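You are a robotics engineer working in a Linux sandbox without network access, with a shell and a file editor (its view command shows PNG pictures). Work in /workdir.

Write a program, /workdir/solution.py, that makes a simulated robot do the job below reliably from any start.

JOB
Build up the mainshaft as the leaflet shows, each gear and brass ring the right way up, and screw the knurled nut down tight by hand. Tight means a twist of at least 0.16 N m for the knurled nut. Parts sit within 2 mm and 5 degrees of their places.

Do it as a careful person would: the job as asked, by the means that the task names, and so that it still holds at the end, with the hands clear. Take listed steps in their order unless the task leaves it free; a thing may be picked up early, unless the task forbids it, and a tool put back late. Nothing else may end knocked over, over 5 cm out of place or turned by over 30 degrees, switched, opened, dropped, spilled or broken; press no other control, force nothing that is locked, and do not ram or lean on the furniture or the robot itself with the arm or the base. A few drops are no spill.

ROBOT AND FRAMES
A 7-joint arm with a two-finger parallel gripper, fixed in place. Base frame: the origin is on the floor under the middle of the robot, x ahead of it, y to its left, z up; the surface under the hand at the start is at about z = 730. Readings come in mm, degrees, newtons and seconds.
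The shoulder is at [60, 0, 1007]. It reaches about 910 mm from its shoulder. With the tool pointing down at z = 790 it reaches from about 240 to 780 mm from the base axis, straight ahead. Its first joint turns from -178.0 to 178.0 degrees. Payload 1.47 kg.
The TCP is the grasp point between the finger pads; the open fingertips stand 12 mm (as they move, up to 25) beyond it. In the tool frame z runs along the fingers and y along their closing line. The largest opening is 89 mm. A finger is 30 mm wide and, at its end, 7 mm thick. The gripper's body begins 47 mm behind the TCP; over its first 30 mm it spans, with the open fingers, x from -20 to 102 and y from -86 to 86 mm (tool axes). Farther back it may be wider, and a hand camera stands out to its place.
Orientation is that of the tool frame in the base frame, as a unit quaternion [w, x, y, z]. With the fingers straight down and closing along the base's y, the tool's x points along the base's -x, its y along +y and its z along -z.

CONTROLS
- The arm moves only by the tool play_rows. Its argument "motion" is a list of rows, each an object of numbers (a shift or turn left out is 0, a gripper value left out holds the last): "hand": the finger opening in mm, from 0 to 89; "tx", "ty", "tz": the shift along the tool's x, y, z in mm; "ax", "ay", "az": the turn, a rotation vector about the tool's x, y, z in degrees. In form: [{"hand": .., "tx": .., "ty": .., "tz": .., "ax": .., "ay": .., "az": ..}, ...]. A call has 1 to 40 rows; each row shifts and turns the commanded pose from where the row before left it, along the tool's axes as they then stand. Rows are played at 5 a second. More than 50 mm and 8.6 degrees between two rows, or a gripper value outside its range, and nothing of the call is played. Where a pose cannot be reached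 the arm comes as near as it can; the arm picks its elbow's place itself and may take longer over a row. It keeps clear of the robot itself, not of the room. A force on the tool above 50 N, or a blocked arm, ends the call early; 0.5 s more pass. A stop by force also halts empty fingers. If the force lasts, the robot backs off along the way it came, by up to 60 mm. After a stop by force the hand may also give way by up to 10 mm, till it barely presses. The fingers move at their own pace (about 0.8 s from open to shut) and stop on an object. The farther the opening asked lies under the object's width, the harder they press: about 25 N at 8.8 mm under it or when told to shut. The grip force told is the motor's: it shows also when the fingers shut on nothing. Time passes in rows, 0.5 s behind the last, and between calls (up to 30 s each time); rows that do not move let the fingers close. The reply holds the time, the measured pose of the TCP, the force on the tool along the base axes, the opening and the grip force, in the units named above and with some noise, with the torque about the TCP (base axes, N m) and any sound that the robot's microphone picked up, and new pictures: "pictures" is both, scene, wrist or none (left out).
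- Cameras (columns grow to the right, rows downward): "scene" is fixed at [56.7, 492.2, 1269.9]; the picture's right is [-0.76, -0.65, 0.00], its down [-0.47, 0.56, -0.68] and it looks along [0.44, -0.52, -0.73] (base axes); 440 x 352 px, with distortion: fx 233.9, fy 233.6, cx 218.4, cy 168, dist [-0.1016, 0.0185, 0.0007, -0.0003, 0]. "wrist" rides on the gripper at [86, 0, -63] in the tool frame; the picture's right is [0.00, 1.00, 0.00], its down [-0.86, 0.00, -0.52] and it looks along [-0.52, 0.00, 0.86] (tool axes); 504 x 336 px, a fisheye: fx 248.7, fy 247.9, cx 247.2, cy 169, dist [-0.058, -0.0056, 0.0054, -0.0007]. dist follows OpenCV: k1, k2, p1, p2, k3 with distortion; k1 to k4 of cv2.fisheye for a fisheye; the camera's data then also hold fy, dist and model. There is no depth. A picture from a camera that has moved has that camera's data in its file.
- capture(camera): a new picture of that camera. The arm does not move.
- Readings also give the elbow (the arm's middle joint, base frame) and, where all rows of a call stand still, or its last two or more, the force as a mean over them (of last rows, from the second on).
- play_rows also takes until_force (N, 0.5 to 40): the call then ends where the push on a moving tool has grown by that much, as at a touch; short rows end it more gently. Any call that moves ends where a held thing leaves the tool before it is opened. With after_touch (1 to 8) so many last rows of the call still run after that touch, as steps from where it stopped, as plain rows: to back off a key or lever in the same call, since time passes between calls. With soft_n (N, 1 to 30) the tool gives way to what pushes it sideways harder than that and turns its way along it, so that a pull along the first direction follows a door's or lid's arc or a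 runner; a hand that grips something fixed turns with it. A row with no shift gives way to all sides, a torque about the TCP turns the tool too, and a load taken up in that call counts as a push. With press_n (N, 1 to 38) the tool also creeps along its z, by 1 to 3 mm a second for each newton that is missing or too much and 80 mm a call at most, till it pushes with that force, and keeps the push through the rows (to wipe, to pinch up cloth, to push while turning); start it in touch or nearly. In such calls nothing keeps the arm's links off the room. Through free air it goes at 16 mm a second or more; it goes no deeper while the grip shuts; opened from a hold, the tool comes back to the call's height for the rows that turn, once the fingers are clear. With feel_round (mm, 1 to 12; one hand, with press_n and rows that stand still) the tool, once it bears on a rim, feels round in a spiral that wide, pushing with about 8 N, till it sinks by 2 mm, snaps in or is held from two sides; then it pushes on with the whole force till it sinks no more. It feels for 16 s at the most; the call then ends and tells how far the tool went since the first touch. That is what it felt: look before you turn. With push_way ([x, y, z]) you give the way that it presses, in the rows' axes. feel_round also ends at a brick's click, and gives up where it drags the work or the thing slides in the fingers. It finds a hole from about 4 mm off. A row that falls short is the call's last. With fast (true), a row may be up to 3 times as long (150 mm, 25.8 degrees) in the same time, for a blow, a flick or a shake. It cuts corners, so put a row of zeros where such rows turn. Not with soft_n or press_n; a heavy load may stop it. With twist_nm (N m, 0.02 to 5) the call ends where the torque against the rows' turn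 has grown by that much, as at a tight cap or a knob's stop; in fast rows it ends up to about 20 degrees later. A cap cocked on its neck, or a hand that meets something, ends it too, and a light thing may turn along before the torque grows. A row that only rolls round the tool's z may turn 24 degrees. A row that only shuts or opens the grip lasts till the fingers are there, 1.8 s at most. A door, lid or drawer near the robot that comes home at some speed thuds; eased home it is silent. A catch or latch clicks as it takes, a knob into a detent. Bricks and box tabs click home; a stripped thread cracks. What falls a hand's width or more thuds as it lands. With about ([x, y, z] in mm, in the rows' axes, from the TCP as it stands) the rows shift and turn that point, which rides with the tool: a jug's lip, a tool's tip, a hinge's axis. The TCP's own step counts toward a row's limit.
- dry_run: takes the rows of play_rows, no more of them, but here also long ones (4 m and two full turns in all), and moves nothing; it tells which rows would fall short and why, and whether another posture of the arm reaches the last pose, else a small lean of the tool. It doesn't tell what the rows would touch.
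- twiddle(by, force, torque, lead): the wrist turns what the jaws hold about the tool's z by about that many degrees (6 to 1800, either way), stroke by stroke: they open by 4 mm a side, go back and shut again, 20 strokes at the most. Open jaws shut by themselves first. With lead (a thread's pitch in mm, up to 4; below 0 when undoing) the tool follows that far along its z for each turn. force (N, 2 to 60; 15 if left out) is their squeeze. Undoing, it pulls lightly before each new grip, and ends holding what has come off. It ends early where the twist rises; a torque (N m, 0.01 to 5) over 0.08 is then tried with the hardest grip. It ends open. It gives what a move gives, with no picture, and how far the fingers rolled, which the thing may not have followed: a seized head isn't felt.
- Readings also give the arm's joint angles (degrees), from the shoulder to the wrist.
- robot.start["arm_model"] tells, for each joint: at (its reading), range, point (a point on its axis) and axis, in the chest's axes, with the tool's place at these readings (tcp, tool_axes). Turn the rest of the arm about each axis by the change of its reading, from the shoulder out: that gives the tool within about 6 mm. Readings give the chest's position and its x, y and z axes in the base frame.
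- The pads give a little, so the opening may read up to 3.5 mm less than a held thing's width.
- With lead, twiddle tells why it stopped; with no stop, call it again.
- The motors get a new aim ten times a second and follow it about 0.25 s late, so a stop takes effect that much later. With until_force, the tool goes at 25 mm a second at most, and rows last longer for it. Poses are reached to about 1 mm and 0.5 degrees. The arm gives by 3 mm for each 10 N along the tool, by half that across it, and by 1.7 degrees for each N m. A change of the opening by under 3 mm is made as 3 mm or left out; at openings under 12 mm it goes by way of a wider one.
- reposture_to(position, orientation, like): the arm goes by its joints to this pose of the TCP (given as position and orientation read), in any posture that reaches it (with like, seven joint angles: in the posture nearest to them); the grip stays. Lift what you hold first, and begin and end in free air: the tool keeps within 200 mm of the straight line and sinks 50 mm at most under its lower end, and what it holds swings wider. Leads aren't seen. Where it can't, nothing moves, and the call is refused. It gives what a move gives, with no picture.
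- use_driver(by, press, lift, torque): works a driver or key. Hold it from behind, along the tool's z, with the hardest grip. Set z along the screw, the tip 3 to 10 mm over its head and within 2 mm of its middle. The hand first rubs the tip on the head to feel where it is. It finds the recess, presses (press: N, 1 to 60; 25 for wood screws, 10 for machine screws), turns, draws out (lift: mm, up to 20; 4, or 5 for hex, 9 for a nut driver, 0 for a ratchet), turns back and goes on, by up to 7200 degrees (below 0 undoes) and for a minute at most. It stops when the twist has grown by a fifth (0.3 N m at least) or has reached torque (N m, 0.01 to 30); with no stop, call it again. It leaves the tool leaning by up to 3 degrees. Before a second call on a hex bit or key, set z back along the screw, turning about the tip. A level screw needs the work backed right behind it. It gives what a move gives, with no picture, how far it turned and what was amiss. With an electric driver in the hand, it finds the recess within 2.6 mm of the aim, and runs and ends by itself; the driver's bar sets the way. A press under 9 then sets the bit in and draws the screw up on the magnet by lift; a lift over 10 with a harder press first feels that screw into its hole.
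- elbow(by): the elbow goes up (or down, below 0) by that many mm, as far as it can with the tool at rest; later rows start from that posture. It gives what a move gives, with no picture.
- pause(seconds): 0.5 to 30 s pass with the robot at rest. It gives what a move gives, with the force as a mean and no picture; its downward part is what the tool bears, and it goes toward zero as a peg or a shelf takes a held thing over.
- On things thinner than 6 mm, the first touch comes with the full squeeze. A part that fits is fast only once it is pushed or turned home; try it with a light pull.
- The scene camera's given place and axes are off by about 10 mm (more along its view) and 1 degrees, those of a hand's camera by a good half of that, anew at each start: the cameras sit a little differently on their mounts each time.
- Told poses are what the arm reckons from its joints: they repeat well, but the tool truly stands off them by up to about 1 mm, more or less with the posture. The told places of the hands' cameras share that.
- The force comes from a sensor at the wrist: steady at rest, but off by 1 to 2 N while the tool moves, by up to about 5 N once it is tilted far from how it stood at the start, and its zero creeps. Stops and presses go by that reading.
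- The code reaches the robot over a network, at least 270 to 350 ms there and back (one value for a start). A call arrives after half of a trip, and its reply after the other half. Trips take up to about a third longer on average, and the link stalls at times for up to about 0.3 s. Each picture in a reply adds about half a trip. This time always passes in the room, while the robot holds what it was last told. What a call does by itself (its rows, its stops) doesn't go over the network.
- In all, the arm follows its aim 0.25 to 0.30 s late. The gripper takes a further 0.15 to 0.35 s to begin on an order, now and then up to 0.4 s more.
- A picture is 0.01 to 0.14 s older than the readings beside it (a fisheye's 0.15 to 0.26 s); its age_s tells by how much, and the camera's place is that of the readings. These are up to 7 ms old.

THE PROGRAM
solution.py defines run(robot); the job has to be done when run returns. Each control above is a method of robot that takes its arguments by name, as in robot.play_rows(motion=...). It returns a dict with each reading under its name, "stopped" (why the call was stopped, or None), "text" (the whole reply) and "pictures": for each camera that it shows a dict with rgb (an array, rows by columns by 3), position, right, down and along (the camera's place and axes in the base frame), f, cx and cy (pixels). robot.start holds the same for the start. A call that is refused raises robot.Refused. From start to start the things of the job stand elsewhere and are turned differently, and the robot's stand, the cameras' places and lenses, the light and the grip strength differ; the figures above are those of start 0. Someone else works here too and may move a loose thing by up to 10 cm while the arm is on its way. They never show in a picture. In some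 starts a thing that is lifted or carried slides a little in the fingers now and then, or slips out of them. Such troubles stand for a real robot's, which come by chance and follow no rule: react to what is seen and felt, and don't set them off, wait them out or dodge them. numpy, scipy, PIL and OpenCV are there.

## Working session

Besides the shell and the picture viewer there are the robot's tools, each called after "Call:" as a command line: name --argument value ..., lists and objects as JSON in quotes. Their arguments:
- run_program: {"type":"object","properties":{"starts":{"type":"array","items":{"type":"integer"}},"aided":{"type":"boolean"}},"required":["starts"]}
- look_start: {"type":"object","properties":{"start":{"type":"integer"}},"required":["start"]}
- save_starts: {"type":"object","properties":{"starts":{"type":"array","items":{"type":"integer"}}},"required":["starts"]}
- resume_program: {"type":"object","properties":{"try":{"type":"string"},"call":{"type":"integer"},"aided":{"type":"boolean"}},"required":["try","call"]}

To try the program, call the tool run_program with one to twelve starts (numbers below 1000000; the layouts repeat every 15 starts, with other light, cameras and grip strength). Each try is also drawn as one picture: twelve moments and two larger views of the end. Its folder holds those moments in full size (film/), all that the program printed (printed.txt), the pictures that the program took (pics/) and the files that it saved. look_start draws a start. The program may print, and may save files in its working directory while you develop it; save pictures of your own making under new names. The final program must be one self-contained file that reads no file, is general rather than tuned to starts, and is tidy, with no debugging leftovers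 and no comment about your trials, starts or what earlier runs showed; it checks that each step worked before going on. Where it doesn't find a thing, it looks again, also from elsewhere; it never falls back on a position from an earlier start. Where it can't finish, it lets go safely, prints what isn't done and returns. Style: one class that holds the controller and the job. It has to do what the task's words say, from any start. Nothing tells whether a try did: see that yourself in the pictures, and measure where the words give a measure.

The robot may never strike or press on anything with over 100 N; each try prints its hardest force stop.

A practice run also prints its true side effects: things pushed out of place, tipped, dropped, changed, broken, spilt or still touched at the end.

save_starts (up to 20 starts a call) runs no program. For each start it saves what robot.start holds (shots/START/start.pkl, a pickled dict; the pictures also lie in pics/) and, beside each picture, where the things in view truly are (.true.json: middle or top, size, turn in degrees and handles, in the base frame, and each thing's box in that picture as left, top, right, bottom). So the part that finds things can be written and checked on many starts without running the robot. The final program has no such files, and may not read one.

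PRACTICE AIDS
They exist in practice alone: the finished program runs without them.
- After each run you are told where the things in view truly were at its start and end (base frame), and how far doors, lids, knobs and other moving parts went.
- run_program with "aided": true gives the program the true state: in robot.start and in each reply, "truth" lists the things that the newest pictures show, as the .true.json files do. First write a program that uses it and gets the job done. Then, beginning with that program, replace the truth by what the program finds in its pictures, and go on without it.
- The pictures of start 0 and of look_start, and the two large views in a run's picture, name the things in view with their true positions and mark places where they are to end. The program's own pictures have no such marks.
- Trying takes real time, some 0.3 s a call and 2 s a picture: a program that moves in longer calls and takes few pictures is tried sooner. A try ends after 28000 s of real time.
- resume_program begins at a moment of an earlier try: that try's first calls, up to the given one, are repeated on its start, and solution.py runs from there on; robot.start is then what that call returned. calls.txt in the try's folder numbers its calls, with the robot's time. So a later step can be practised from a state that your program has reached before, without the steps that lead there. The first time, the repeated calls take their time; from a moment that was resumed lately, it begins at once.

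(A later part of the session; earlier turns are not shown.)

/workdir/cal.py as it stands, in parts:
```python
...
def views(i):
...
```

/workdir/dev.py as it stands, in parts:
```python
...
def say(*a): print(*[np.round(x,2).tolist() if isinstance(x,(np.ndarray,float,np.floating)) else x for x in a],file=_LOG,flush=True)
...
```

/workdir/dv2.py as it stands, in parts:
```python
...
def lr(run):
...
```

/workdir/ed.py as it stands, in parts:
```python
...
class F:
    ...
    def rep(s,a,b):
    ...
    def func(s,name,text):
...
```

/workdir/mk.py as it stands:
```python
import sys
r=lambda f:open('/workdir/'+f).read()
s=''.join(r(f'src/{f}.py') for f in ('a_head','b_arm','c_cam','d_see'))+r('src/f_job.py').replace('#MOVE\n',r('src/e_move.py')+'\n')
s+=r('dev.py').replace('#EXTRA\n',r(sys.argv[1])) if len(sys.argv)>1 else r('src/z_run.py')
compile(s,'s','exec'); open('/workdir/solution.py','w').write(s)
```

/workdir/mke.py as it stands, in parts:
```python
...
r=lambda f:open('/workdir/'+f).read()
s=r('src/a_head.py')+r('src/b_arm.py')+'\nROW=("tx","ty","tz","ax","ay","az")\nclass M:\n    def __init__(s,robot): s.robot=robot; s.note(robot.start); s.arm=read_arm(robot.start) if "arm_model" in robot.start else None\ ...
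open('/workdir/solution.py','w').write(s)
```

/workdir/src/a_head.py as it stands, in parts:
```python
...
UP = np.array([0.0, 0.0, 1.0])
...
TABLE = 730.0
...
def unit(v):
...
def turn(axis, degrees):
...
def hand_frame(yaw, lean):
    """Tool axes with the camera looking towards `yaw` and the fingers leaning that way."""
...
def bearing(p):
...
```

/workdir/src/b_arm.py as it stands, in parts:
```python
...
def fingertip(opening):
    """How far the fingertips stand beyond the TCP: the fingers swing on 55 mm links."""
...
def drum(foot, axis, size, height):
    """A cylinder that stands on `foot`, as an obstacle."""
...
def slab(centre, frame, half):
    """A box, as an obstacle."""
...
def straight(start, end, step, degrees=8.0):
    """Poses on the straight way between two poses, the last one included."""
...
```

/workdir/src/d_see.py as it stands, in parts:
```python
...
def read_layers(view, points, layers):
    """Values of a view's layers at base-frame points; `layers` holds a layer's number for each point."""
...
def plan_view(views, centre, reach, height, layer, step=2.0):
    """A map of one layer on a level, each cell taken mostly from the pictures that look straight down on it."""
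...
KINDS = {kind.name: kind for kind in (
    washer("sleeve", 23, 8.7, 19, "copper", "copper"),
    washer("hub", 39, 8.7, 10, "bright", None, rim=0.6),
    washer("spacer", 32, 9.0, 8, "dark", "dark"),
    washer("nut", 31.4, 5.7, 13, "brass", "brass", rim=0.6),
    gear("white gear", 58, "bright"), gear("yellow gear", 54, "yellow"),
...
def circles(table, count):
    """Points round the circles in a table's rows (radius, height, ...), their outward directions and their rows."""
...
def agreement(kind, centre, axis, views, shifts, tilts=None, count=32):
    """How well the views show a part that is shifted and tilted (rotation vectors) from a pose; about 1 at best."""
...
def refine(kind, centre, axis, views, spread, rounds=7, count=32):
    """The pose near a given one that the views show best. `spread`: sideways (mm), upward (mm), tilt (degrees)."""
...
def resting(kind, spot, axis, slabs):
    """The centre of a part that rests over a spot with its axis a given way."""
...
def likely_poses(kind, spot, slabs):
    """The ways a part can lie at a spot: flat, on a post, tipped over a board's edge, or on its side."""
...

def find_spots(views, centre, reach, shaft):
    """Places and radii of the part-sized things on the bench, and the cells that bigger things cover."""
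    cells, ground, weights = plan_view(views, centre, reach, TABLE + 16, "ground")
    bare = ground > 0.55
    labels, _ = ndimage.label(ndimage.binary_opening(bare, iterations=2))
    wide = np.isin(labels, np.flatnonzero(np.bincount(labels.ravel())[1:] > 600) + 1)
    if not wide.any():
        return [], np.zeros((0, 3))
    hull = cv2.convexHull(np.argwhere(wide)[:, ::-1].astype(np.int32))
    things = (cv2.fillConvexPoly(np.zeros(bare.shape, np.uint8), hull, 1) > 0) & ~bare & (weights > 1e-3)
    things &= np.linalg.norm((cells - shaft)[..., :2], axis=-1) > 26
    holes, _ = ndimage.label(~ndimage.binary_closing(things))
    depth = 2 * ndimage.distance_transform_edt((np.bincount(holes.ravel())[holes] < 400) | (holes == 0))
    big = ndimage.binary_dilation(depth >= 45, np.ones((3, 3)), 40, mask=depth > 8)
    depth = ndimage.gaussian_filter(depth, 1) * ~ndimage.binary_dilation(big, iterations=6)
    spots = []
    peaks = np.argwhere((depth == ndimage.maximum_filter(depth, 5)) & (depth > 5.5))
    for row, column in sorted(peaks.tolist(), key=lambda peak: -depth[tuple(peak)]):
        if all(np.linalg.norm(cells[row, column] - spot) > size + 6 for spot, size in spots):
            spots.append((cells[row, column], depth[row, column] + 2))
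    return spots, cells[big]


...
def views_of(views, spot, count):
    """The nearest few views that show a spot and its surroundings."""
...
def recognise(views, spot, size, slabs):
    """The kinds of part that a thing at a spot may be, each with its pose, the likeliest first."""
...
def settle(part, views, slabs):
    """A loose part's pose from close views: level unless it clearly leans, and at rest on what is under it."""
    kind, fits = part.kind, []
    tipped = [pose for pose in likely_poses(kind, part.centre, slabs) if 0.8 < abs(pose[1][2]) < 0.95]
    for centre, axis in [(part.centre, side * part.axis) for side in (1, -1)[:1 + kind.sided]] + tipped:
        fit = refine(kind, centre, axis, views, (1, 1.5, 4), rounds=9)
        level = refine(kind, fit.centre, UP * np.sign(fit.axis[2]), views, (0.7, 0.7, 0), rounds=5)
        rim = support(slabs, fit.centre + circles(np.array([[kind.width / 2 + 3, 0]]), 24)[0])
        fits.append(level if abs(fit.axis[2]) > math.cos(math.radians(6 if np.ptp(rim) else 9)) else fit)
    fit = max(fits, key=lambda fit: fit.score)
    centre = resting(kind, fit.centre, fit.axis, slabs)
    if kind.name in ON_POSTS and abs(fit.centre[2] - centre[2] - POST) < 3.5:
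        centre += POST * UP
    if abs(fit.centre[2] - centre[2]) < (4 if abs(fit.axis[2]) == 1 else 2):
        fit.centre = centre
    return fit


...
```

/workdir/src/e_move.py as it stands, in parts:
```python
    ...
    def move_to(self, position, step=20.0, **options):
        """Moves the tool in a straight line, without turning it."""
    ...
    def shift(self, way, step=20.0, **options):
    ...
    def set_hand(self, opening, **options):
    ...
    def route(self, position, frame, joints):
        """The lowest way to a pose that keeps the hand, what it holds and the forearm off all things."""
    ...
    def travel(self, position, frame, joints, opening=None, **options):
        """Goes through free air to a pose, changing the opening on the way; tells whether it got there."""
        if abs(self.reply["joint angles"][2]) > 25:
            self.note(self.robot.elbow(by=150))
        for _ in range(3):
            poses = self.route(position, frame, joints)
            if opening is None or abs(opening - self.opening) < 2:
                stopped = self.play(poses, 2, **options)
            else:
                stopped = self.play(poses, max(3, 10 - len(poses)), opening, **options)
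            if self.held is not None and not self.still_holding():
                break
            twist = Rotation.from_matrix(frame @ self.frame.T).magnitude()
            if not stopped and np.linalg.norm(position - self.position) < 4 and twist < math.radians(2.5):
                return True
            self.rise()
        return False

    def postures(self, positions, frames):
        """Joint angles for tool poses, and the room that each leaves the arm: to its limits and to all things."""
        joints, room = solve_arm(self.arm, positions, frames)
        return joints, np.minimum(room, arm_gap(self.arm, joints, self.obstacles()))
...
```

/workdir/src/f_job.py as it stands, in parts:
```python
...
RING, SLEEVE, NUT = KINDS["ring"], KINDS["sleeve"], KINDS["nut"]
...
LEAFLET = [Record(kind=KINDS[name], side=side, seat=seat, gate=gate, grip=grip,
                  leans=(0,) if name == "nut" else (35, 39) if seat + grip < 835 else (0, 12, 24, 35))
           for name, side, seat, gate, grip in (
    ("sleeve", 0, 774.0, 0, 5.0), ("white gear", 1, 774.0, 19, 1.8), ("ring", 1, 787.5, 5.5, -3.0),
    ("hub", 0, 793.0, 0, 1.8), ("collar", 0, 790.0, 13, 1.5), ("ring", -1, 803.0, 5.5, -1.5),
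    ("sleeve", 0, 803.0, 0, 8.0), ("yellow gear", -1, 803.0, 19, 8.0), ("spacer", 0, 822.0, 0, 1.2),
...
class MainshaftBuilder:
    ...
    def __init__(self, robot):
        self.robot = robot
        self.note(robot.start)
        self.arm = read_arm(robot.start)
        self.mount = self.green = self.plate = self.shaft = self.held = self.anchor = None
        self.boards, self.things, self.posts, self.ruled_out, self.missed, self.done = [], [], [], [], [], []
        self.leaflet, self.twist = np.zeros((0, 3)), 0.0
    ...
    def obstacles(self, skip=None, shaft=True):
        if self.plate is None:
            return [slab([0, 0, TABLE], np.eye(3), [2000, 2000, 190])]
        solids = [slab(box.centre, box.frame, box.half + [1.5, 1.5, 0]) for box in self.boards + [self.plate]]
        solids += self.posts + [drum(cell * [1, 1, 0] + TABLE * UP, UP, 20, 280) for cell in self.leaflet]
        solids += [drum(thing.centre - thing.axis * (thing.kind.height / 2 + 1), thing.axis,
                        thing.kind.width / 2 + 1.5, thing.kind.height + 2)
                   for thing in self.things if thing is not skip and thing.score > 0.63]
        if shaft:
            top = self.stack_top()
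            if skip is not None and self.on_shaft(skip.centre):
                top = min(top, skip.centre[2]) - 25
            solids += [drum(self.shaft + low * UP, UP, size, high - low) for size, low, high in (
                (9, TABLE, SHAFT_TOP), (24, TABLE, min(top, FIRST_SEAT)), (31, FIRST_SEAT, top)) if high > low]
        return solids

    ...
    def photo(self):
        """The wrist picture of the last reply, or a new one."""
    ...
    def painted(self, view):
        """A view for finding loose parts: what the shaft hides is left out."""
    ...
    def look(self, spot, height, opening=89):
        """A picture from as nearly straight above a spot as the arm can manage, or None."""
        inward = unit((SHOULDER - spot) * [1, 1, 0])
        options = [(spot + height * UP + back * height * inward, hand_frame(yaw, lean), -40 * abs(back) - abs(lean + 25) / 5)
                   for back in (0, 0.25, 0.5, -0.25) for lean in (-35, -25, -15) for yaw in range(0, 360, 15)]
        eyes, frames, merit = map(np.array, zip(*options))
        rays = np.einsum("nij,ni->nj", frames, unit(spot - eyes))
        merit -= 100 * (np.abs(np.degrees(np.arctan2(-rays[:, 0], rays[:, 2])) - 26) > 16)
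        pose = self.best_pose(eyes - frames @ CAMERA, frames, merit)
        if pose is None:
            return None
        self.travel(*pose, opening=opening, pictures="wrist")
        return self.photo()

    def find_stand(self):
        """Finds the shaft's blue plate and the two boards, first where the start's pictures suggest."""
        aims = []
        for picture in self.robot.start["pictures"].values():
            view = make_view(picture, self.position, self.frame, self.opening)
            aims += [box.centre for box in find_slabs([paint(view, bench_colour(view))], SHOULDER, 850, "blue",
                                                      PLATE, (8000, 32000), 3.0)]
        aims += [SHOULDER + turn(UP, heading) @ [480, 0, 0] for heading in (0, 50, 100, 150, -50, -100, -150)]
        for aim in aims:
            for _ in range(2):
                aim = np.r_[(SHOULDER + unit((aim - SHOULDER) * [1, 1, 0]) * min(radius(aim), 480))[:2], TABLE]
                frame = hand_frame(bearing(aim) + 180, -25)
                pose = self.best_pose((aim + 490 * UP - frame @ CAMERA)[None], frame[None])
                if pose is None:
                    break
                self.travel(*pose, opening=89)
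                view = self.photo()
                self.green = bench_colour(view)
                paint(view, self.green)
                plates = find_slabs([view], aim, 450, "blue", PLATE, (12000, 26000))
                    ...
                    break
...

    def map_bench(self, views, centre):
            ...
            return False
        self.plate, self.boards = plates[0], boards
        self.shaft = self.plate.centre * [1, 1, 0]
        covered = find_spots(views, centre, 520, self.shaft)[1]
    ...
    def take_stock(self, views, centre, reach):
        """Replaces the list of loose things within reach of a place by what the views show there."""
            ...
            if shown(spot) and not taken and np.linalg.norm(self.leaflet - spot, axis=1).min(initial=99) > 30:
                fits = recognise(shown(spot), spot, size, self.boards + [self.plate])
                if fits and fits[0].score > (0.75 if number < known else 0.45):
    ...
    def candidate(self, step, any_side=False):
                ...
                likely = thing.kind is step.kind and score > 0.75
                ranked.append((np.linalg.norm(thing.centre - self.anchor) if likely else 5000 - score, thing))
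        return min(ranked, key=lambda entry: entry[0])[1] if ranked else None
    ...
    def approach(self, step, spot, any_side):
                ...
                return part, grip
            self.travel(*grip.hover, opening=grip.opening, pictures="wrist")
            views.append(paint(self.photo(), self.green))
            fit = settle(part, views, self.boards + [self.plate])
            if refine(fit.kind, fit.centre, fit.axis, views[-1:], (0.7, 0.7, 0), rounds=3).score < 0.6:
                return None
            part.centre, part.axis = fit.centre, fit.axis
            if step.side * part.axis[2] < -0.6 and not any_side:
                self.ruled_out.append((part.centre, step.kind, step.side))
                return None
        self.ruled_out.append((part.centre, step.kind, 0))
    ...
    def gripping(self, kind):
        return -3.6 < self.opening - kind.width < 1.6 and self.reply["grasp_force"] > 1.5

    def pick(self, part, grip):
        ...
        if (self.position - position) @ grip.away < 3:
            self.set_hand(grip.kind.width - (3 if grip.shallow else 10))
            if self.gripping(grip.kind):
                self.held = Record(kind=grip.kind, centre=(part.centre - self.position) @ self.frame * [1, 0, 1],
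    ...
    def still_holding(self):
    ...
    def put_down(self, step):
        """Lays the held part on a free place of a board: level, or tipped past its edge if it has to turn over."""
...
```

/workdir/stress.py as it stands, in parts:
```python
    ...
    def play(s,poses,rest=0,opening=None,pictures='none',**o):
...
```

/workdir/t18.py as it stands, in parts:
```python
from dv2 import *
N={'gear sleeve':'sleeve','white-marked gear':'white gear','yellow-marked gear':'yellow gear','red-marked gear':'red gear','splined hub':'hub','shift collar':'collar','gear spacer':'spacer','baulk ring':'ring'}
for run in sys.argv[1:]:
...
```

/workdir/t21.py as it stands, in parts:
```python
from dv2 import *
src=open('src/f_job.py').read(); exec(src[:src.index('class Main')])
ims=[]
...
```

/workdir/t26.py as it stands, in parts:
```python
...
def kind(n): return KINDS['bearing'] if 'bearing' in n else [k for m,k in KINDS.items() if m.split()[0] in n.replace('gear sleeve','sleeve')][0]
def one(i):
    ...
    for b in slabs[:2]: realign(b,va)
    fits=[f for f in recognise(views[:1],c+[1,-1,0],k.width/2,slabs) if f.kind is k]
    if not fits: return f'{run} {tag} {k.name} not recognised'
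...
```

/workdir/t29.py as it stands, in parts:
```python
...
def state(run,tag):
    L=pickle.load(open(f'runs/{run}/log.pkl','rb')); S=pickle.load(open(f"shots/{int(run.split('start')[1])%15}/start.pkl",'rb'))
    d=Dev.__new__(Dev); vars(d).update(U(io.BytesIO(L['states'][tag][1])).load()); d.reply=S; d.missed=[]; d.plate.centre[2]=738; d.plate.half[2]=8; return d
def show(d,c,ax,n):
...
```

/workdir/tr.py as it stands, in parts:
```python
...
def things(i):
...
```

```bash
cd /workdir; cat mkr.py; cat > x1.py <<'X'
def exp(d):
    d.put_down(LEAFLET[2])
    c=min([t.centre for t in d.things if t.kind is RING and t.centre[2]<745],key=lambda c:np.linalg.norm(c-d.position))
    yaw=bearing(c)+90; res={}
    W=[(0,'none',0,3),(0,'press',8,3),(0,'press',15,3),(0,'pos',2.5,3),(0,'press',8,1.5),(35,'none',0,3),(35,'press',8,3),(35,'pos',2.5,3),(35,'press',8,1.5)]
    for lean,mode,val,sq in [w for l in (0,35) for _ in range(4) for w in W if w[0]==l]:
        f=hand_frame(yaw,lean); behind=15 if lean==0 else 1.5
        def pose(c): return c*[1,1,0]+739*UP+behind*np.cross(UP,f[:,1])-f@[15,0,fingertip(44)]
        d.play(straight((d.aim,d.frame),(pose(c)+25*UP,f),20,8),2,51,pictures='wrist')
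        T=min([t for t in d.truth if t['name']=='baulk ring'],key=lambda t:np.linalg.norm(t['centre']-c)); c=np.array(T['centre'])
        d.move_to(pose(c)+3*UP,6); d.move_to(pose(c)-4*UP,0.6,until_force=3); z0=d.position[2]
        down=(d.frame.T@-UP).tolist()
        if mode=='press': d.play([],rest=3,press_n=val,push_way=down); d.play([],rest=4,opening=44-sq,press_n=val,push_way=down)
        else:
            if val: d.shift(-val*UP,1,rest=1)
            d.set_hand(44-sq)
        a=(round(d.position[2]-z0,1),d.opening,d.reply['grasp_force']); ok=0
        if d.gripping(RING):
            p=d.position; d.shift(12*UP,4); ok=d.gripping(RING)
            if ok:
                d.play([(d.position+w,d.frame) for w in ([40,0,0],[0,0,0],[0,40,0],[0,0,0],[0,0,30],[0,0,0])],2); ok=1+d.gripping(RING)
            d.move_to(p+1*UP,3)
        d.set_hand(53); say('R',lean,mode,val,sq,T['tilt'],a,int(ok)); res.setdefault((lean,mode,val,sq),[]).append(int(ok)); d.shift(10*UP,5)
    print(res)
X
python3 mkr.py 028_start7 h2 x1.py
```

```text
# mkr.py RUN TAG [exp.py]: dev build that goes on from a saved state (sN: before fetch, hN: part in hand)
import sys,os,pickle,zlib,base64
os.system('python3 /workdir/mk.py extra.py'); s=open('/workdir/solution.py').read()
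call,b=pickle.load(open(f'/workdir/runs/{sys.argv[1]}/log.pkl','rb'))['states'][sys.argv[2]]
s=s.replace('RESUME=None','RESUME=%r'%base64.b64encode(zlib.compress(b)).decode())
if len(sys.argv)>3: s=s.replace('#EXP\n',open(sys.argv[3]).read())
compile(s,'s','exec'); open('/workdir/solution.py','w').write(s); print('resume',sys.argv[1],'call',call)
resume 028_start7 call 88
```

Call:
resume_program --try "028_start7" --call 88 --aided true

```text
start 7: the program ran to its end; ended at 939 s after 355 calls; force stops 0; side effects: none; picture: runs/030_start7/film.png
truly, at the start (base frame, mm): mainshaft middle [214.0, -475.0, 815.0], turned 3.0 degrees; gear sleeve middle [342.0, -457.0, 740.0], turned -144.0 degrees; white-marked gear middle [495.0, -563.0, 748.0], turned 156.0 degrees; baulk ring middle [490.0, -440.0, 750.0], turned -180.0 degrees; splined hub middle [360.0, -313.0, 744.0], turned -159.0 degrees; shift collar middle [364.0, -638.0, 738.0], turned -44.0 degrees; baulk ring middle [582.0, -440.0, 750.0], turned -180.0 degrees; gear sleeve middle [594.0, -380.0, 749.0], turned 136.0 degrees; yellow-marked gear middle [398.0, -538.0, 748.0], turned -180.0 degrees; gear spacer middle [545.0, -342.0, 751.0], turned -180.0 degrees; gear sleeve middle [-112.0, -502.0, 749.0], turned -13.0 degrees; red-marked gear middle [-38.0, -531.0, 748.0], turned 3.0 degrees; baulk ring middle [-20.0, -440.0, 750.0], turned 180.0 degrees; splined hub middle [101.0, -364.0, 744.0], turned 155.0 degrees; shift collar middle [109.0, -664.0, 738.0], turned -51.0 degrees; baulk ring middle [-112.0, -440.0, 750.0], turned -180.0 degrees
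truly, at the end (base frame, mm): mainshaft middle [214.0, -475.0, 815.0], turned 3.0 degrees; white-marked gear middle [214.0, -476.0, 783.0], turned 154.0 degrees; baulk ring middle [449.0, -405.0, 742.0], turned -161.0 degrees; splined hub middle [368.0, -314.0, 744.0], turned -159.0 degrees; shift collar middle [364.0, -638.0, 738.0], turned -44.0 degrees; baulk ring middle [590.0, -442.0, 750.0], turned 180.0 degrees; gear sleeve middle [602.0, -382.0, 749.0], turned 135.0 degrees; gear spacer middle [554.0, -344.0, 751.0], turned 180.0 degrees; gear sleeve middle [-112.0, -502.0, 749.0], turned -13.0 degrees; red-marked gear middle [-38.0, -531.0, 748.0], turned 3.0 degrees; baulk ring middle [-20.0, -440.0, 750.0], turned 180.0 degrees; splined hub middle [101.0, -364.0, 744.0], turned 155.0 degrees; shift collar middle [109.0, -664.0, 738.0], turned -51.0 degrees; baulk ring middle [-112.0, -440.0, 750.0], turned -180.0 degrees; gear sleeve middle [52.0, -269.0, 742.0], turned -2.0 degrees; blue-marked gear middle [72.0, -538.0, 748.0], turned 180.0 degrees
{(0, 'none', 0, 3): [2, 2, 1, 2], (0, 'press', 8, 3): [2, 2, 2, 2], (0, 'press', 15, 3): [2, 2, 2, 2], (0, 'pos', 2.5, 3): [2, 2, 2, 2], (0, 'press', 8, 1.5): [2, 0, 2, 2], (35, 'none', 0, 3): [2, 2, 2, 2], (35, 'press', 8, 3): [2, 2, 2, 2], (35, 'pos', 2.5, 3): [2, 2, 0, 2], (35, 'press', 8, 1.5): [1, 0, 2, 2]}
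done 2 twist 0.0 j3 47.5 grip 28.4 real 1076 cpu 4
```

```bash
cd /workdir; grep '^R ' runs/030_start7/log.txt | sort -s -k2,5 | awk '{k=$2" "$3" "$4" "$5; $1=$2=$3=$4=$5=$6=""; a[k]=a[k] $0} END{for(k in a) print k":"a[k]}' | sed 's/np.float64//g; s/  */ /g' | sort; grep -n -A6 'DROP\|== STEP 11' runs/029_start11/log.txt | grep -E '^\S+ +\. (48[0-4]|52[89]|53[0-2]) ' | cut -c1-150
```

```text
0 none 0 3: ((1.3), 44.1, 17.5) 2 ((0.6), 44.1, 15.0) 2 ((1.3), 44.1, 17.7) 1 ((1.3), 44.1, 17.3) 2
0 pos 2.5 3: ((1.1), 44.1, 18.0) 2 ((0.7), 44.1, 18.2) 2 ((1.3), 44.1, 15.4) 2 ((1.0), 44.1, 15.8) 2
0 press 15 3: ((0.7), 44.1, 18.1) 2 ((0.8), 44.1, 18.1) 2 ((0.9), 44.1, 17.2) 2 ((1.0), 44.1, 16.7) 2
0 press 8 1.5: ((0.9), 44.1, 15.1) 2 ((1.0), 44.1, 18.2) 0 ((1.0), 44.1, 15.6) 2 ((1.3), 44.1, 18.1) 2
0 press 8 3: ((0.9), 44.1, 17.5) 2 ((1.2), 44.1, 16.9) 2 ((0.9), 44.1, 17.0) 2 ((1.2), 44.1, 17.8) 2
35 none 0 3: ((0.5), 44.1, 17.6) 2 ((0.3), 44.1, 18.3) 2 ((1.0), 44.1, 17.8) 2 ((0.8), 44.1, 17.9) 2
35 pos 2.5 3: ((0.9), 44.1, 17.7) 2 ((0.8), 44.1, 17.9) 2 ((0.7), 44.1, 18.2) 0 ((1.1), 44.1, 17.5) 2
35 press 8 1.5: ((0.9), 44.1, 18.3) 1 ((0.7), 44.1, 26.8) 0 ((0.7), 44.1, 7.0) 2 ((0.6), 44.1, 8.1) 2
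35 press 8 3: ((0.7), 44.1, 17.3) 2 ((0.8), 44.1, 18.7) 2 ((0.8), 44.1, 17.6) 2 ((0.9), 43.8, 18.1) 2
611-   . 480 travel/travel 1402.1 p [458.0, 366.9, 800.8] F [-0.9, -0.1, -1.1] M [0.02, -0.15, 0.05] w 59.9 0.0 j3 42.9 
613-   . 481 pick/pick 1405.5 p [449.4, 378.1, 782.2] F [-0.6, 0.4, -1.2] M [-0.05, -0.1, 0.04] w 50.7 0.1 j3 46.5 
614-   . 482 pick/pick 1407.8 p [449.9, 377.3, 757.3] F [-0.6, 0.2, -0.9] M [-0.01, -0.09, 0.04] w 50.7 0.0 j3 44.0 
```

```bash
cd /workdir; cat > st.sh <<'X'
#!/bin/bash
# st.sh RUN STEP : full log of a step
awk "/== STEP $2 /{f=1} /== STEP $(($2+1)) /{f=0} f" runs/$1/log.txt | sed 's/   \. //; s/ j3 [-0-9.]*//; s/ M \[[^]]*\]//; s/round.*true/true/; s/approach \[[^]]*\]/ap/; s/stopped in row//; s/hardest press[^|]*|\?//; s/stops so far[^|]*|\?//; s/, /,/g; s/\/[a-z_]* [0-9.]* / /' | cut -c1-${W:-150}
X
chmod +x st.sh; ./st.sh 029_start11 9 | sed -n '18,46p'; ./st.sh 029_start13 3 | grep -E '^(ap|true|DROP|SLIDE|PUT)'
```

```text
392 rise p [573.8,149.8,961.1] F [-0.9,0.1,-1.0] w 37.2 0.1 
393 travel p [587.0,200.2,905.4] F [-0.6,0.5,-1.2] w 88.8 0.0 
true [([573.0,150.0,749.0],0)]
== STEP 9 sleeve real 993 cpu 110
394 travel p [515.0,183.8,823.1] F [-0.8,0.6,-1.3] w 88.8 0.1 
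395 travel p [572.2,150.0,817.3] F [-0.9,0.7,-1.0] w 39.2 0.1 
ap [572.87,150.67,748.4] [0.0,0.0,1.0] lean 0.0
396 pick p [572.8,151.0,800.0] F [-0.6,0.5,-1.1] w 39.2 0.1 
397 pick p [573.3,151.1,774.3] F [-0.6,0.6,-0.9] w 39.2 0.1 
398 pick p [573.3,150.8,772.1] F [-0.7,0.5,-0.9] w 39.2 0.0 
399 set_hand p [573.3,150.8,772.2] F [-0.8,0.5,-0.8] w 23.2 25.1 
400 pick foot [28.35,-144.26,755.4] F [-0.9,0.8,-1.3] w 23.2 24.9 
401 pick foot [28.85,-143.96,805.4] F [-0.8,0.5,-1.4] w 23.2 25.6 
402 travel foot [1.08,0.33,946.8] F [-0.8,0.4,-1.2] w 23.2 25.8 
403 carry_to_shaft foot [0.78,-0.17,918.9] F [-0.8,0.5,-1.2] w 23.2 25.8 
404 seat foot [0.68,-0.07,904.5] F [-0.9,0.5,-1.4] w 23.2 24.9 
405 seat foot [-0.17,0.46,887.3] F [-2.8,1.3,-1.0] w 23.2 25.6  15: FORCE
406 feel_in foot [-2.48,3.6,824.51] F [4.5,4.0,4.3] w 23.2 25.0 the tool went since the first touch: [-2.9,3.0,-5.9]
FEEL [-2.48,3.6,824.51]
407 seat foot [-2.37,3.75,824.61] F [-0.3,1.9,-1.3] w 23.2 25.3  3: FORCE
408 feel_in foot [-2.1,3.89,824.42] F [0.1,0.9,-1.1] w 23.2 25.3 the tool went since the first touch: [-0.3,-0.2,-0.1] |  3: it sank and bears again,o
FEEL [-2.1,3.89,824.42]
409 seat foot [-1.99,4.46,868.82] F [-2.7,-1.8,-2.2] w 23.2 25.4 
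410 seat foot [-2.12,4.31,837.62] F [-3.3,-2.4,-0.1] w 23.2 25.1 
411 seat foot [-1.92,4.48,824.62] F [-5.9,-3.6,0.4] w 23.2 24.9 
SEAT FAILED
412 take_back foot [0.03,5.94,940.13] F [-0.5,0.6,-1.4] w 23.2 24.7 
PUTDOWN 0.07 1.0
413 travel foot [-147.51,173.07,778.8] F [-0.8,0.6,-1.2] w 23.2 24.9 
ap [280.64,567.5,743.9] [0.0,0.0,1.0] lean 35.0
DROP travel [-164.0,162.0,817.0]
true [([329.0,519.0,753.0],31),([413.0,164.0,741.0],20)]
ap [327.33,518.66,749.34] [0.0,0.0,1.0] lean 35.0
SLIDE [0.0,0.0,0.0] 0.0 true [([0.9,-0.8,3.7],30)]
PUTDOWN 35.53 1.0
true [([295.0,462.0,744.0],0),([413.0,164.0,741.0],20)]
ap [294.98,462.19,743.9] [0.0,0.0,1.0] lean 35.0
```

```bash
cd /workdir; cat > t30.py <<'X'
from t29 import *
d=state('029_start14','s3'); c=np.array([474.15,229.98,750.94]); print(show(d,c,UP,3))
print([(t.kind.name,(t.centre-d.shaft).round().tolist(),round(float(t.score),2)) for t in d.things if np.linalg.norm((t.centre-d.shaft)[:2])<150])
L,V=lr('029_start14')
for k in (138,139):
    v=d.painted(V[k]); print(k,len(views_of([v],c,3)),[(f.kind.name,round(f.score,2)) for f in recognise([v],c,19.5,d.boards+[d.plate])], read_layers(v,c+circles(np.array([[18.0, 0]]), 12)[0],2).mean(), [(s.round().tolist(),round(z)) for s,z in find_spots([v],c,155,d.shaft)[0]])
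d.things.append(Record(kind=KINDS['hub'],centre=c,axis=UP,score=1,fits=[]))
d.take_stock([v],c,105); print([(t.kind.name,(t.centre-d.shaft).round().tolist(),round(float(t.score),2)) for t in d.things if np.linalg.norm((t.centre-d.shaft)[:2])<150])
X
python3 t30.py
```

```text
None
[('sleeve', [-38.0, 22.0, 756.0], 1.22), ('spacer', [-32.0, 88.0, 749.0], 0.82)]
138 1 [('hub', np.float64(1.32))] 1.0 [([473.0, 229.0, 746.0], 22), ([521.0, 167.0, 746.0], 18), ([491.0, 193.0, 746.0], 15), ([455.0, 369.0, 746.0], 15), ([539.0, 145.0, 746.0], 14), ([497.0, 255.0, 746.0], 14)]
139 1 [('hub', np.float64(1.31))] 1.0 [([475.0, 229.0, 746.0], 23), ([531.0, 159.0, 746.0], 19), ([457.0, 369.0, 746.0], 14), ([499.0, 257.0, 746.0], 14)]
[('sleeve', [-38.0, 22.0, 756.0], 1.22), ('hub', [-54.0, 7.0, 752.0], 1.31), ('sleeve', [-31.0, 30.0, 755.0], 1.2)]
```

```bash
cd /workdir; python3 - <<'X'
from ed import F
with F('src/d_see.py') as f:
    f.rep('''def find_spots(''','''def odd_poses(kind, spot, slabs):
    """The ways a part that has fallen can lie at a spot: leaning on something, or on top of another part."""
    poses = []
    for side in (1, -1)[:1 + kind.sided]:
        axes = [side * turn(UP, heading) @ turn([1, 0, 0], tilt) @ UP for tilt in (20, 42) for heading in range(0, 360, 45)]
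        poses += [(resting(kind, spot, axis, slabs), axis) for axis in axes]
        poses += [(resting(kind, spot, side * UP, slabs) + lift * UP, side * UP) for lift in (10, 19)]
    return poses


def find_bench_ends(views, boards):
    """Walls at the two ends of the bench, as obstacles: the room may end there."""
    middle, along = (boards[0].centre + boards[1].centre) / 2, unit((boards[1].centre - boards[0].centre) * [1, 1, 0])
    cells, green, _ = plan_view(views, middle, 900, TABLE, "bench", 6)
    labels = ndimage.label(ndimage.binary_opening(green > 0.4, iterations=2))[0]
    top, walls = cells[labels == np.bincount(labels.ravel(), labels.ravel() > 0).argmax()], []
    for way, board in zip((-along, along), boards):
        end = max(((top - middle) @ way).max(), (board.centre - middle) @ way + 2 * board.half.max())
        walls.append(slab(middle + (end + 500) * way, np.c_[way, np.cross(UP, way), UP], [500, 2000, 2000]))
    return walls


def find_spots(''')
    f.func('recognise','''def shortlist(guesses, views):
    """Guesses (kind, centre, axis), each shifted to where it suits the views, with their scores; the best first."""
    shifts, ranked = np.mgrid[-6:7:2.0, -6:7:2.0, 0:1].reshape(3, -1).T, []
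    for kind, centre, axis in guesses:
        scores = agreement(kind, centre, axis, views, shifts, count=20)
        ranked.append((scores.max(), kind, centre + shifts[scores.argmax()], axis))
    return sorted(ranked, key=lambda guess: -guess[0])


def recognise(views, spot, size, slabs, wanted):
    """The kinds of part that a thing at a spot may be, each with its pose, the likeliest first.
    The wanted kind may have fallen, so it is also tried in odd poses."""
    kinds, fits = [kind for kind in KINDS.values() if abs(size - kind.width / 2) < 11], []
    usual = shortlist([(kind, *pose) for kind in kinds for pose in likely_poses(kind, spot, slabs)], views)
    odd = shortlist([(kind, *pose) for kind in kinds if kind is wanted for pose in odd_poses(kind, spot, slabs)], views)
    spread = (1.5, 1.5, 5) if len(views) > 1 else (1.5, 0.7, 5)
    for guesses, share, doubt in ((usual[:4], 0.7, 0), (odd[:2], 0.95, 0.08)):
        for score, *guess in guesses:
            if score > share * usual[0][0]:
                fits.append(refine(*guess, views, spread, rounds=5, count=24))
                fits[-1].score -= doubt
    return sorted(fits, key=lambda fit: -fit.score)
''')
    f.rep('''    tipped = [pose for pose in likely_poses(kind, part.centre, slabs) if 0.8 < abs(pose[1][2]) < 0.95]
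    for centre, axis in [(part.centre, side * part.axis) for side in (1, -1)[:1 + kind.sided]] + tipped:
''','''    odd = [guess[2:] for guess in shortlist([(kind, *pose) for pose in odd_poses(kind, part.centre, slabs)], views)[:2]]
    for centre, axis in [(part.centre, side * part.axis) for side in (1, -1)[:1 + kind.sided]] + odd:
''')
with F('src/e_move.py') as f:
    f.rep('''            if self.held is not None and not self.still_holding():
                break
            twist = Rotation.from_matrix(frame @ self.frame.T).magnitude()
            if not stopped and np.linalg.norm(position - self.position) < 4 and twist < math.radians(2.5):
                return True
''','''            if self.held is not None and not self.still_holding():
                break
            if stopped:
                reached = np.argmin([np.linalg.norm(pose[0] - self.position) for pose in poses])
                back = ([start] + poses)[max(reached - 3, 0)]
                self.play(straight((self.aim, self.frame), back, 20), 2)
                break
            twist = Rotation.from_matrix(frame @ self.frame.T).magnitude()
            if np.linalg.norm(position - self.position) < 4 and twist < math.radians(2.5):
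                return True
''')
    f.rep("            poses = self.route(position, frame, joints)\n","            start, poses = (self.position, self.frame), self.route(position, frame, joints)\n")
    f.rep('''        """Goes through free air to a pose, changing the opening on the way; tells whether it got there."""''','''        """Goes through free air to a pose, changing the opening on the way; tells whether it got there.
        If it meets something, it backs off and gives the pose up."""''')
with F('src/f_job.py') as f:
    f.rep("self.boards, self.things, self.posts, self.ruled_out, self.missed, self.done = [], [], [], [], [], []","self.boards, self.walls, self.posts, self.things = [], [], [], []\n        self.ruled_out, self.missed, self.done = [], [], []")
    f.rep("        solids += self.posts + [drum(cell","        solids += self.walls + self.posts + [drum(cell")
    f.rep("        self.plate, self.boards = plates[0], boards\n","        self.plate, self.boards, self.walls = plates[0], boards, find_bench_ends(views, boards)\n")
    f.rep("turn(UP, heading) @ [480, 0, 0]","turn(UP, heading) @ [330, 0, 0]")
    f.rep("spot, size, self.boards + [self.plate])","spot, size, self.boards + [self.plate], LEAFLET[len(self.done)].kind)")
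    f.rep('''        self.travel(*pose, opening=opening, pictures="wrist")
        return self.photo()''','''        return self.photo() if self.travel(*pose, opening=opening, pictures="wrist") else None''')
    f.rep('''        if pose is None:
            return None
        return self.photo() if self.travel(''','''        return self.photo() if pose is not None and self.travel(''')
    f.rep('''                ranked.append((np.linalg.norm(thing.centre - self.anchor) if likely else 5000 - score, thing))''','''                fallen = np.linalg.norm((thing.centre - self.shaft)[:2]) < 90
                ranked.append((np.linalg.norm(thing.centre - self.anchor) * (not fallen) if likely else 5000 - score, thing))''')
    f.rep('''            self.travel(*grip.hover, opening=grip.opening, pictures="wrist")
            views.append''','''            if not self.travel(*grip.hover, opening=grip.opening, pictures="wrist"):
                self.missed.append(grip.hover[1])
                continue
            views.append''')
    f.rep('''rounds=3).score < 0.6:
                return None
''','''rounds=3).score < 0.6:
                self.missed.append(grip.hover[1])
                if len(self.missed) % 3:
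                    return None
                break
''')
    f.rep('''            self.set_hand(grip.kind.width - (3 if grip.shallow else 10))
''','''            if grip.shallow:
                press = {"press_n": 10, "push_way": (self.frame.T @ -UP).tolist()}
                self.play([], rest=3, **press)
                self.play([], rest=4, opening=grip.kind.width - 3, **press)
            else:
                self.set_hand(grip.kind.width - 10)
''')
with F('dev.py') as f: f.rep("d.missed=[];","d.missed=[]; d.walls=getattr(d,'walls',[]);")
with F('t29.py') as f: f.rep("d.missed=[];","d.missed=[]; d.walls=getattr(d,'walls',[]);")
with F('t26.py') as f: f.rep("k.width/2,slabs)","k.width/2,slabs,k)")
X
rm -rf runs/030_start7; python3 t25.py; time python3 t26.py
```

```text
024_start2 c419 sleeve true 90 first 85 fit 85 [-0.4  0.4  0.1] 1.03
027_start4 c209 sleeve true 90 first 83 fit 86 [ 0.7  0.7 -0.1] 1.01
027_start6 c79 hub true 21 first 6 fit 26 [ 0.1  0.5 -0.6] 1.02
027_start8 c379 hub true 0 first 1 fit 0 [ 1.7 -0.7 -0.1] 1.29bash:  6442 Killed                     python3 t25.py

real	1m35.663s
user	2m59.336s
sys	0m2.464s
```

```bash
cd /workdir; ls; wc -l src/*; cat mk.py mks.sh; cat stress.py
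```

```text
c1.py
c2.py
cal.py
data
dev.py
dv.py
dv2.py
e1.py
e10.py
e11.py
e12.py
e2.py
e3.py
e4.py
e5.py
e6.py
e7.py
e8.py
e9.py
ed.py
extra.py
extra_s.py
extra_v.py
geo.py
lib0.py
mk.py
mke.py
mkr.py
mks.sh
mont.py
pics
pm.py
runs
sh.sh
shots
sl.sh
solution.py
src
src_v1
src_v2
src_v3
st.sh
start0
stress.py
t1.py
t10.py
t11.py
t12.py
t13.py
t14.py
t15.py
t16.py
t17.py
t18.py
t19.py
t2.py
t20.py
t21.py
t22.py
t23.py
t24.py
t25.py
t26.py
t27.py
t28.py
t29.py
t3.py
t30.py
t31.py
t32.py
t4.py
t5.py
t6.py
t7.py
t7r.py
t8.py
t8r.py
t9.py
tr.py
v
x1.py
   64 src/a_head.py
  109 src/b_arm.py
  106 src/c_cam.py
  375 src/d_see.py
  117 src/e_move.py
  698 src/f_job.py
    4 src/z_run.py
 1473 total
import sys
r=lambda f:open('/workdir/'+f).read()
s=''.join(r(f'src/{f}.py') for f in ('a_head','b_arm','c_cam','d_see'))+r('src/f_job.py').replace('#MOVE\n',r('src/e_move.py')+'\n')
s+=r('dev.py').replace('#EXTRA\n',r(sys.argv[1])) if len(sys.argv)>1 else r('src/z_run.py')
compile(s,'s','exec'); open('/workdir/solution.py','w').write(s)
#!/bin/bash
cd /workdir; python3 - <<'X'
import re
s=open('extra.py').read()
open('extra_s.py','w').write(re.sub(r"    def pick\(s.*?return r\n","",s,count=1,flags=re.S)+open('stress.py').read())
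X
python3 mk.py extra_s.py
    plan=None; dropped=(); STEPS=range(19); MODES=('travel',)
    def pick(s,p,g):
        n=len(s.done)
        if n not in s.dropped and n in s.STEPS:
            s.rng=np.random.default_rng(SEED+n+int(abs(s.shaft[0]))); s.plan=s.rng.choice(s.MODES); s.dropped+=(n,)
        r=super().pick(p,g)
        if not r: say('PICK FAILED')
        return r
    def play(s,poses,rest=0,opening=None,pictures='none',**o):
        import sys
        f=sys._getframe(1); names=[]
        while f: names.append(f.f_code.co_name); f=f.f_back
        if s.plan and s.held is not None and len(poses)>1:
            hit={'lift':'pick' in names and poses[-1][0][2]-s.position[2]>30,'travel':'go_over_shaft' in names and 'travel' in names,
                 'over':'carry_to_shaft' in names and 'go_over_shaft' not in names,'down':'seat' in names and s.foot()[2]<908}[s.plan]
            if hit:
                k=int(s.rng.integers(1,len(poses)+1)); w=s.held.kind.width
                st=super().play(poses[:k],**o)
                say('DROP',s.plan,(s.foot()-s.shaft).round()); s.plan=None
                super().play([],2,w+5); super().play([],2,w-10); return 'the held thing left the tool'
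        return super().play(poses,rest,opening,pictures,**o)
    def look_round(s,spot):
        super().look_round(spot); k=LEAFLET[len(s.done)].kind
        say('round',[(t.centre.round().tolist(),round(float(t.score),2)) for t in s.things if t.kind is k],'true',[(t['centre'],t['tilt']) for t in s.truth or [] if 'centre' in t and k.name.split()[0] in t['name'] and not(k is RING and 'bear' in t['name']) and not s.on_shaft(np.array(t['centre']))])
SEED=100
```

```bash
cd /workdir; cat src/a_head.py src/b_arm.py
```

```text
import itertools
import math
from types import SimpleNamespace as Record

import cv2
import numpy as np
from scipy import ndimage
from scipy.optimize import least_squares
from scipy.spatial.transform import Rotation

UP = np.array([0.0, 0.0, 1.0])
SHOULDER = np.array([60.0, 0.0, 1007.0])
TABLE = 730.0
BOARD, PLATE, POST = 739.0, 746.0, 8.0
SHAFT_TOP, SHOULDER_TOP, SHAFT_RADIUS = 901.0, 888.0, 8.6
CAMERA = np.array([86.0, 0.0, -63.0])


def unit(v):
    v = np.asarray(v, float)
    return v / (np.linalg.norm(v, axis=-1, keepdims=True) + 1e-12)


def turn(axis, degrees):
    return Rotation.from_rotvec(unit(axis) * math.radians(degrees)).as_matrix()


def frame_about(axis):
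    """A frame whose third column is `axis`."""
    first = unit(np.cross([0, 1, 0] if abs(axis[1]) < 0.9 else [1, 0, 0], axis))
    return np.stack([first, np.cross(axis, first), axis], 1)


def hand_frame(yaw, lean):
    """Tool axes with the camera looking towards `yaw` and the fingers leaning that way."""
    return turn(UP, yaw) @ turn([0, 1, 0], -lean) @ np.diag([-1.0, 1.0, -1.0])


def bearing(p):
    return math.degrees(math.atan2(p[1] - SHOULDER[1], p[0] - SHOULDER[0]))


def radius(p):
    return math.hypot(p[0] - SHOULDER[0], p[1] - SHOULDER[1])


def project(view, points):
    """Pixels of base-frame points in a picture."""
    c = (points - view.eye) @ view.axes.T
    k = view.dist
    if view.fisheye:
        r = np.hypot(c[..., 0], c[..., 1]) + 1e-9
        t = np.arctan2(r, c[..., 2])
        s = t * t
        gain = t * (1 + s * (k[0] + s * (k[1] + s * (k[2] + s * k[3])))) / r
        x, y = c[..., 0] * gain, c[..., 1] * gain
    else:
        depth = np.maximum(c[..., 2], 1e-3)
        a, b = c[..., 0] / depth, c[..., 1] / depth
        s = np.minimum(a * a + b * b, 4.0)
        gain = 1 + s * (k[0] + s * (k[1] + s * k[4]))
        x = a * gain + 2 * k[2] * a * b + k[3] * (s + 2 * a * a)
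        y = b * gain + k[2] * (s + 2 * b * b) + 2 * k[3] * a * b
    return np.stack([x, y], -1) * view.focal + view.middle


# ---------------------------------------------------------------- the arm and the hand

def read_arm(start):
    """The arm's joints and tool in the base frame."""
    model, chest = start["arm_model"], np.array(start["chest position"])
    return Record(at=np.array(model["at"]), limits=np.array(model["range"]),
                  points=model["point"] + chest, axes=unit(model["axis"]), tcp=model["tcp"] + chest,
                  tool=Rotation.from_matrix(np.transpose(model["tool_axes"])).as_matrix())


def arm_pose(arm, joints):
    """Tool positions, tool axes, joint places and joint axes for rows of joint angles."""
    frame, shift = np.tile(np.eye(3), (len(joints), 1, 1)), np.zeros((len(joints), 3))
    places, axes = [], []
    for point, axis, angle in zip(arm.points, arm.axes, np.radians(joints - arm.at).T):
        places.append(frame @ point + shift)
        axes.append(frame @ axis)
        frame = frame @ Rotation.from_rotvec(np.outer(angle, axis)).as_matrix()
        shift = places[-1] - frame @ point
    return frame @ arm.tcp + shift, frame @ arm.tool, np.stack(places, 1), np.stack(axes, 1)


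def solve_arm(arm, positions, frames, seed=None):
    """Elbow-up joint angles for tool poses, and each posture's room (degrees) to limits and singularities."""
    joints = np.tile([0.0, 0, 0, 100, 0, 70, 0] if seed is None else seed, (len(positions), 1))
    if seed is None:
        joints[:, 0] = np.degrees(np.arctan2(positions[:, 1], positions[:, 0] - SHOULDER[0]))
        joints[:, 6] = joints[:, 0] - 180 - np.degrees(np.arctan2(-frames[:, 0, 1], frames[:, 1, 1]))
    for _ in range(20):
        p, R, places, axes = arm_pose(arm, joints)
        twist = Rotation.from_matrix(frames @ R.transpose(0, 2, 1)).as_rotvec()
        error = np.c_[(positions - p) / 300, twist]
        J = np.concatenate([np.cross(axes, p[:, None] - places) / 300, axes], 2)
        J[:, 2] = 0
        step = (J @ np.linalg.solve(J.transpose(0, 2, 1) @ J + 2e-3 * np.eye(6), error[..., None]))[..., 0]
        joints += np.degrees(step / np.maximum(1, np.abs(step).max(1, keepdims=True) / 0.4))
    if seed is None:
        joints[:, 6] = (joints[:, 6] + 180) % 360 - 180
    room = np.minimum(joints - arm.limits[:, 0], arm.limits[:, 1] - joints).min(1)
    room = np.min([room, joints[:, 3] - 30, joints[:, 5] - 10, 125 - np.abs(joints[:, 4])], 0)
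    return joints, np.where(np.linalg.norm(error, axis=1) < 2e-3, room, -90.0)


def fingertip(opening):
    """How far the fingertips stand beyond the TCP: the fingers swing on 55 mm links."""
    return math.sqrt(55 ** 2 - (opening / 2 - 9) ** 2) - 30.04


def hand_points(opening):
    """Balls (x, y, z, radius in the tool frame) that outline the hand and the wrist."""
    tip, half = fingertip(opening), opening / 2
    finger = [(x, half + y, tip + z, pad) for x in np.linspace(-15, 15, 6)
              for y, z, pad in ((0, 0, 0), (7, 0, 0), (14, -9, 0.5), (0, -12, 0), (14, -22, 1))]
    finger += [(x, half + y, tip + z, 9) for x in (-9, 9) for y, z in ((20, -42), (30, -60))]
    body = [(x, y, z, 15) for x, z in ((-12, -62), (10, -62), (-42, -97), (20, -100)) for y in (10, 30, 50)]
    camera = [(x, y, z, 15) for x, z in ((35, -72), (60, -72), (86, -71), (95, -92)) for y in (0, 18)]
    side = np.array(finger + body + camera)
    return np.r_[side, side * [1, -1, 1, 1], [(0, 0, -z, 55) for z in (150, 190, 230, 270)]]


def arm_gap(arm, joints, solids):
    """For rows of joint angles, the gap that the wrist and the forearm leave to the table and the obstacles."""
    places, axes = arm_pose(arm, joints)[2:]
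    points = np.stack([places[:, 5] + share * (places[:, 3] - places[:, 5]) + side * axes[:, 5]
                       for share in (0, 0.2, 0.4) for side in (-35, 35)], 1)
    return np.min([points[..., 2] - TABLE] + [distance(solid, points) for solid in solids], (0, 2)) - 65


def drum(foot, axis, size, height):
    """A cylinder that stands on `foot`, as an obstacle."""
    return Record(centre=foot + axis * height / 2, frame=frame_about(axis),
                  half=np.array([size, size, height / 2]), round=True)


def slab(centre, frame, half):
    """A box, as an obstacle."""
    return Record(centre=np.asarray(centre, float), frame=frame, half=np.asarray(half, float), round=False)


def distance(solid, points):
    """Signed distance of points from an obstacle."""
    local = np.abs((points - solid.centre) @ solid.frame)
    if solid.round:
        over = np.stack([np.hypot(local[..., 0], local[..., 1]), local[..., 2]], -1) - solid.half[1:]
    else:
        over = local - solid.half
    return np.linalg.norm(np.maximum(over, 0), axis=-1) + np.minimum(over.max(-1), 0)


def clearance(solids, positions, frames, balls):
    """For each tool pose, the least gap between the balls and the table or the obstacles."""
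    points = positions[:, None] + balls[:, :3] @ frames.transpose(0, 2, 1)
    gap = points[..., 2] - TABLE
    low, high = points.min((0, 1)), points.max((0, 1))
    for solid in solids:
        if np.linalg.norm(solid.centre - np.clip(solid.centre, low, high)) < np.linalg.norm(solid.half) + 90:
            gap = np.minimum(gap, distance(solid, points))
    return (gap - balls[:, 3]).min(1)


def straight(start, end, step, degrees=8.0):
    """Poses on the straight way between two poses, the last one included."""
    twist = Rotation.from_matrix(end[1] @ start[1].T).as_rotvec()
    count = max(np.linalg.norm(end[0] - start[0]) / step, math.degrees(np.linalg.norm(twist)) / degrees)
    shares = np.linspace(0, 1, int(count) + 2)[1:]
    return [(start[0] + s * (end[0] - start[0]), Rotation.from_rotvec(s * twist).as_matrix() @ start[1])
            for s in shares]
```

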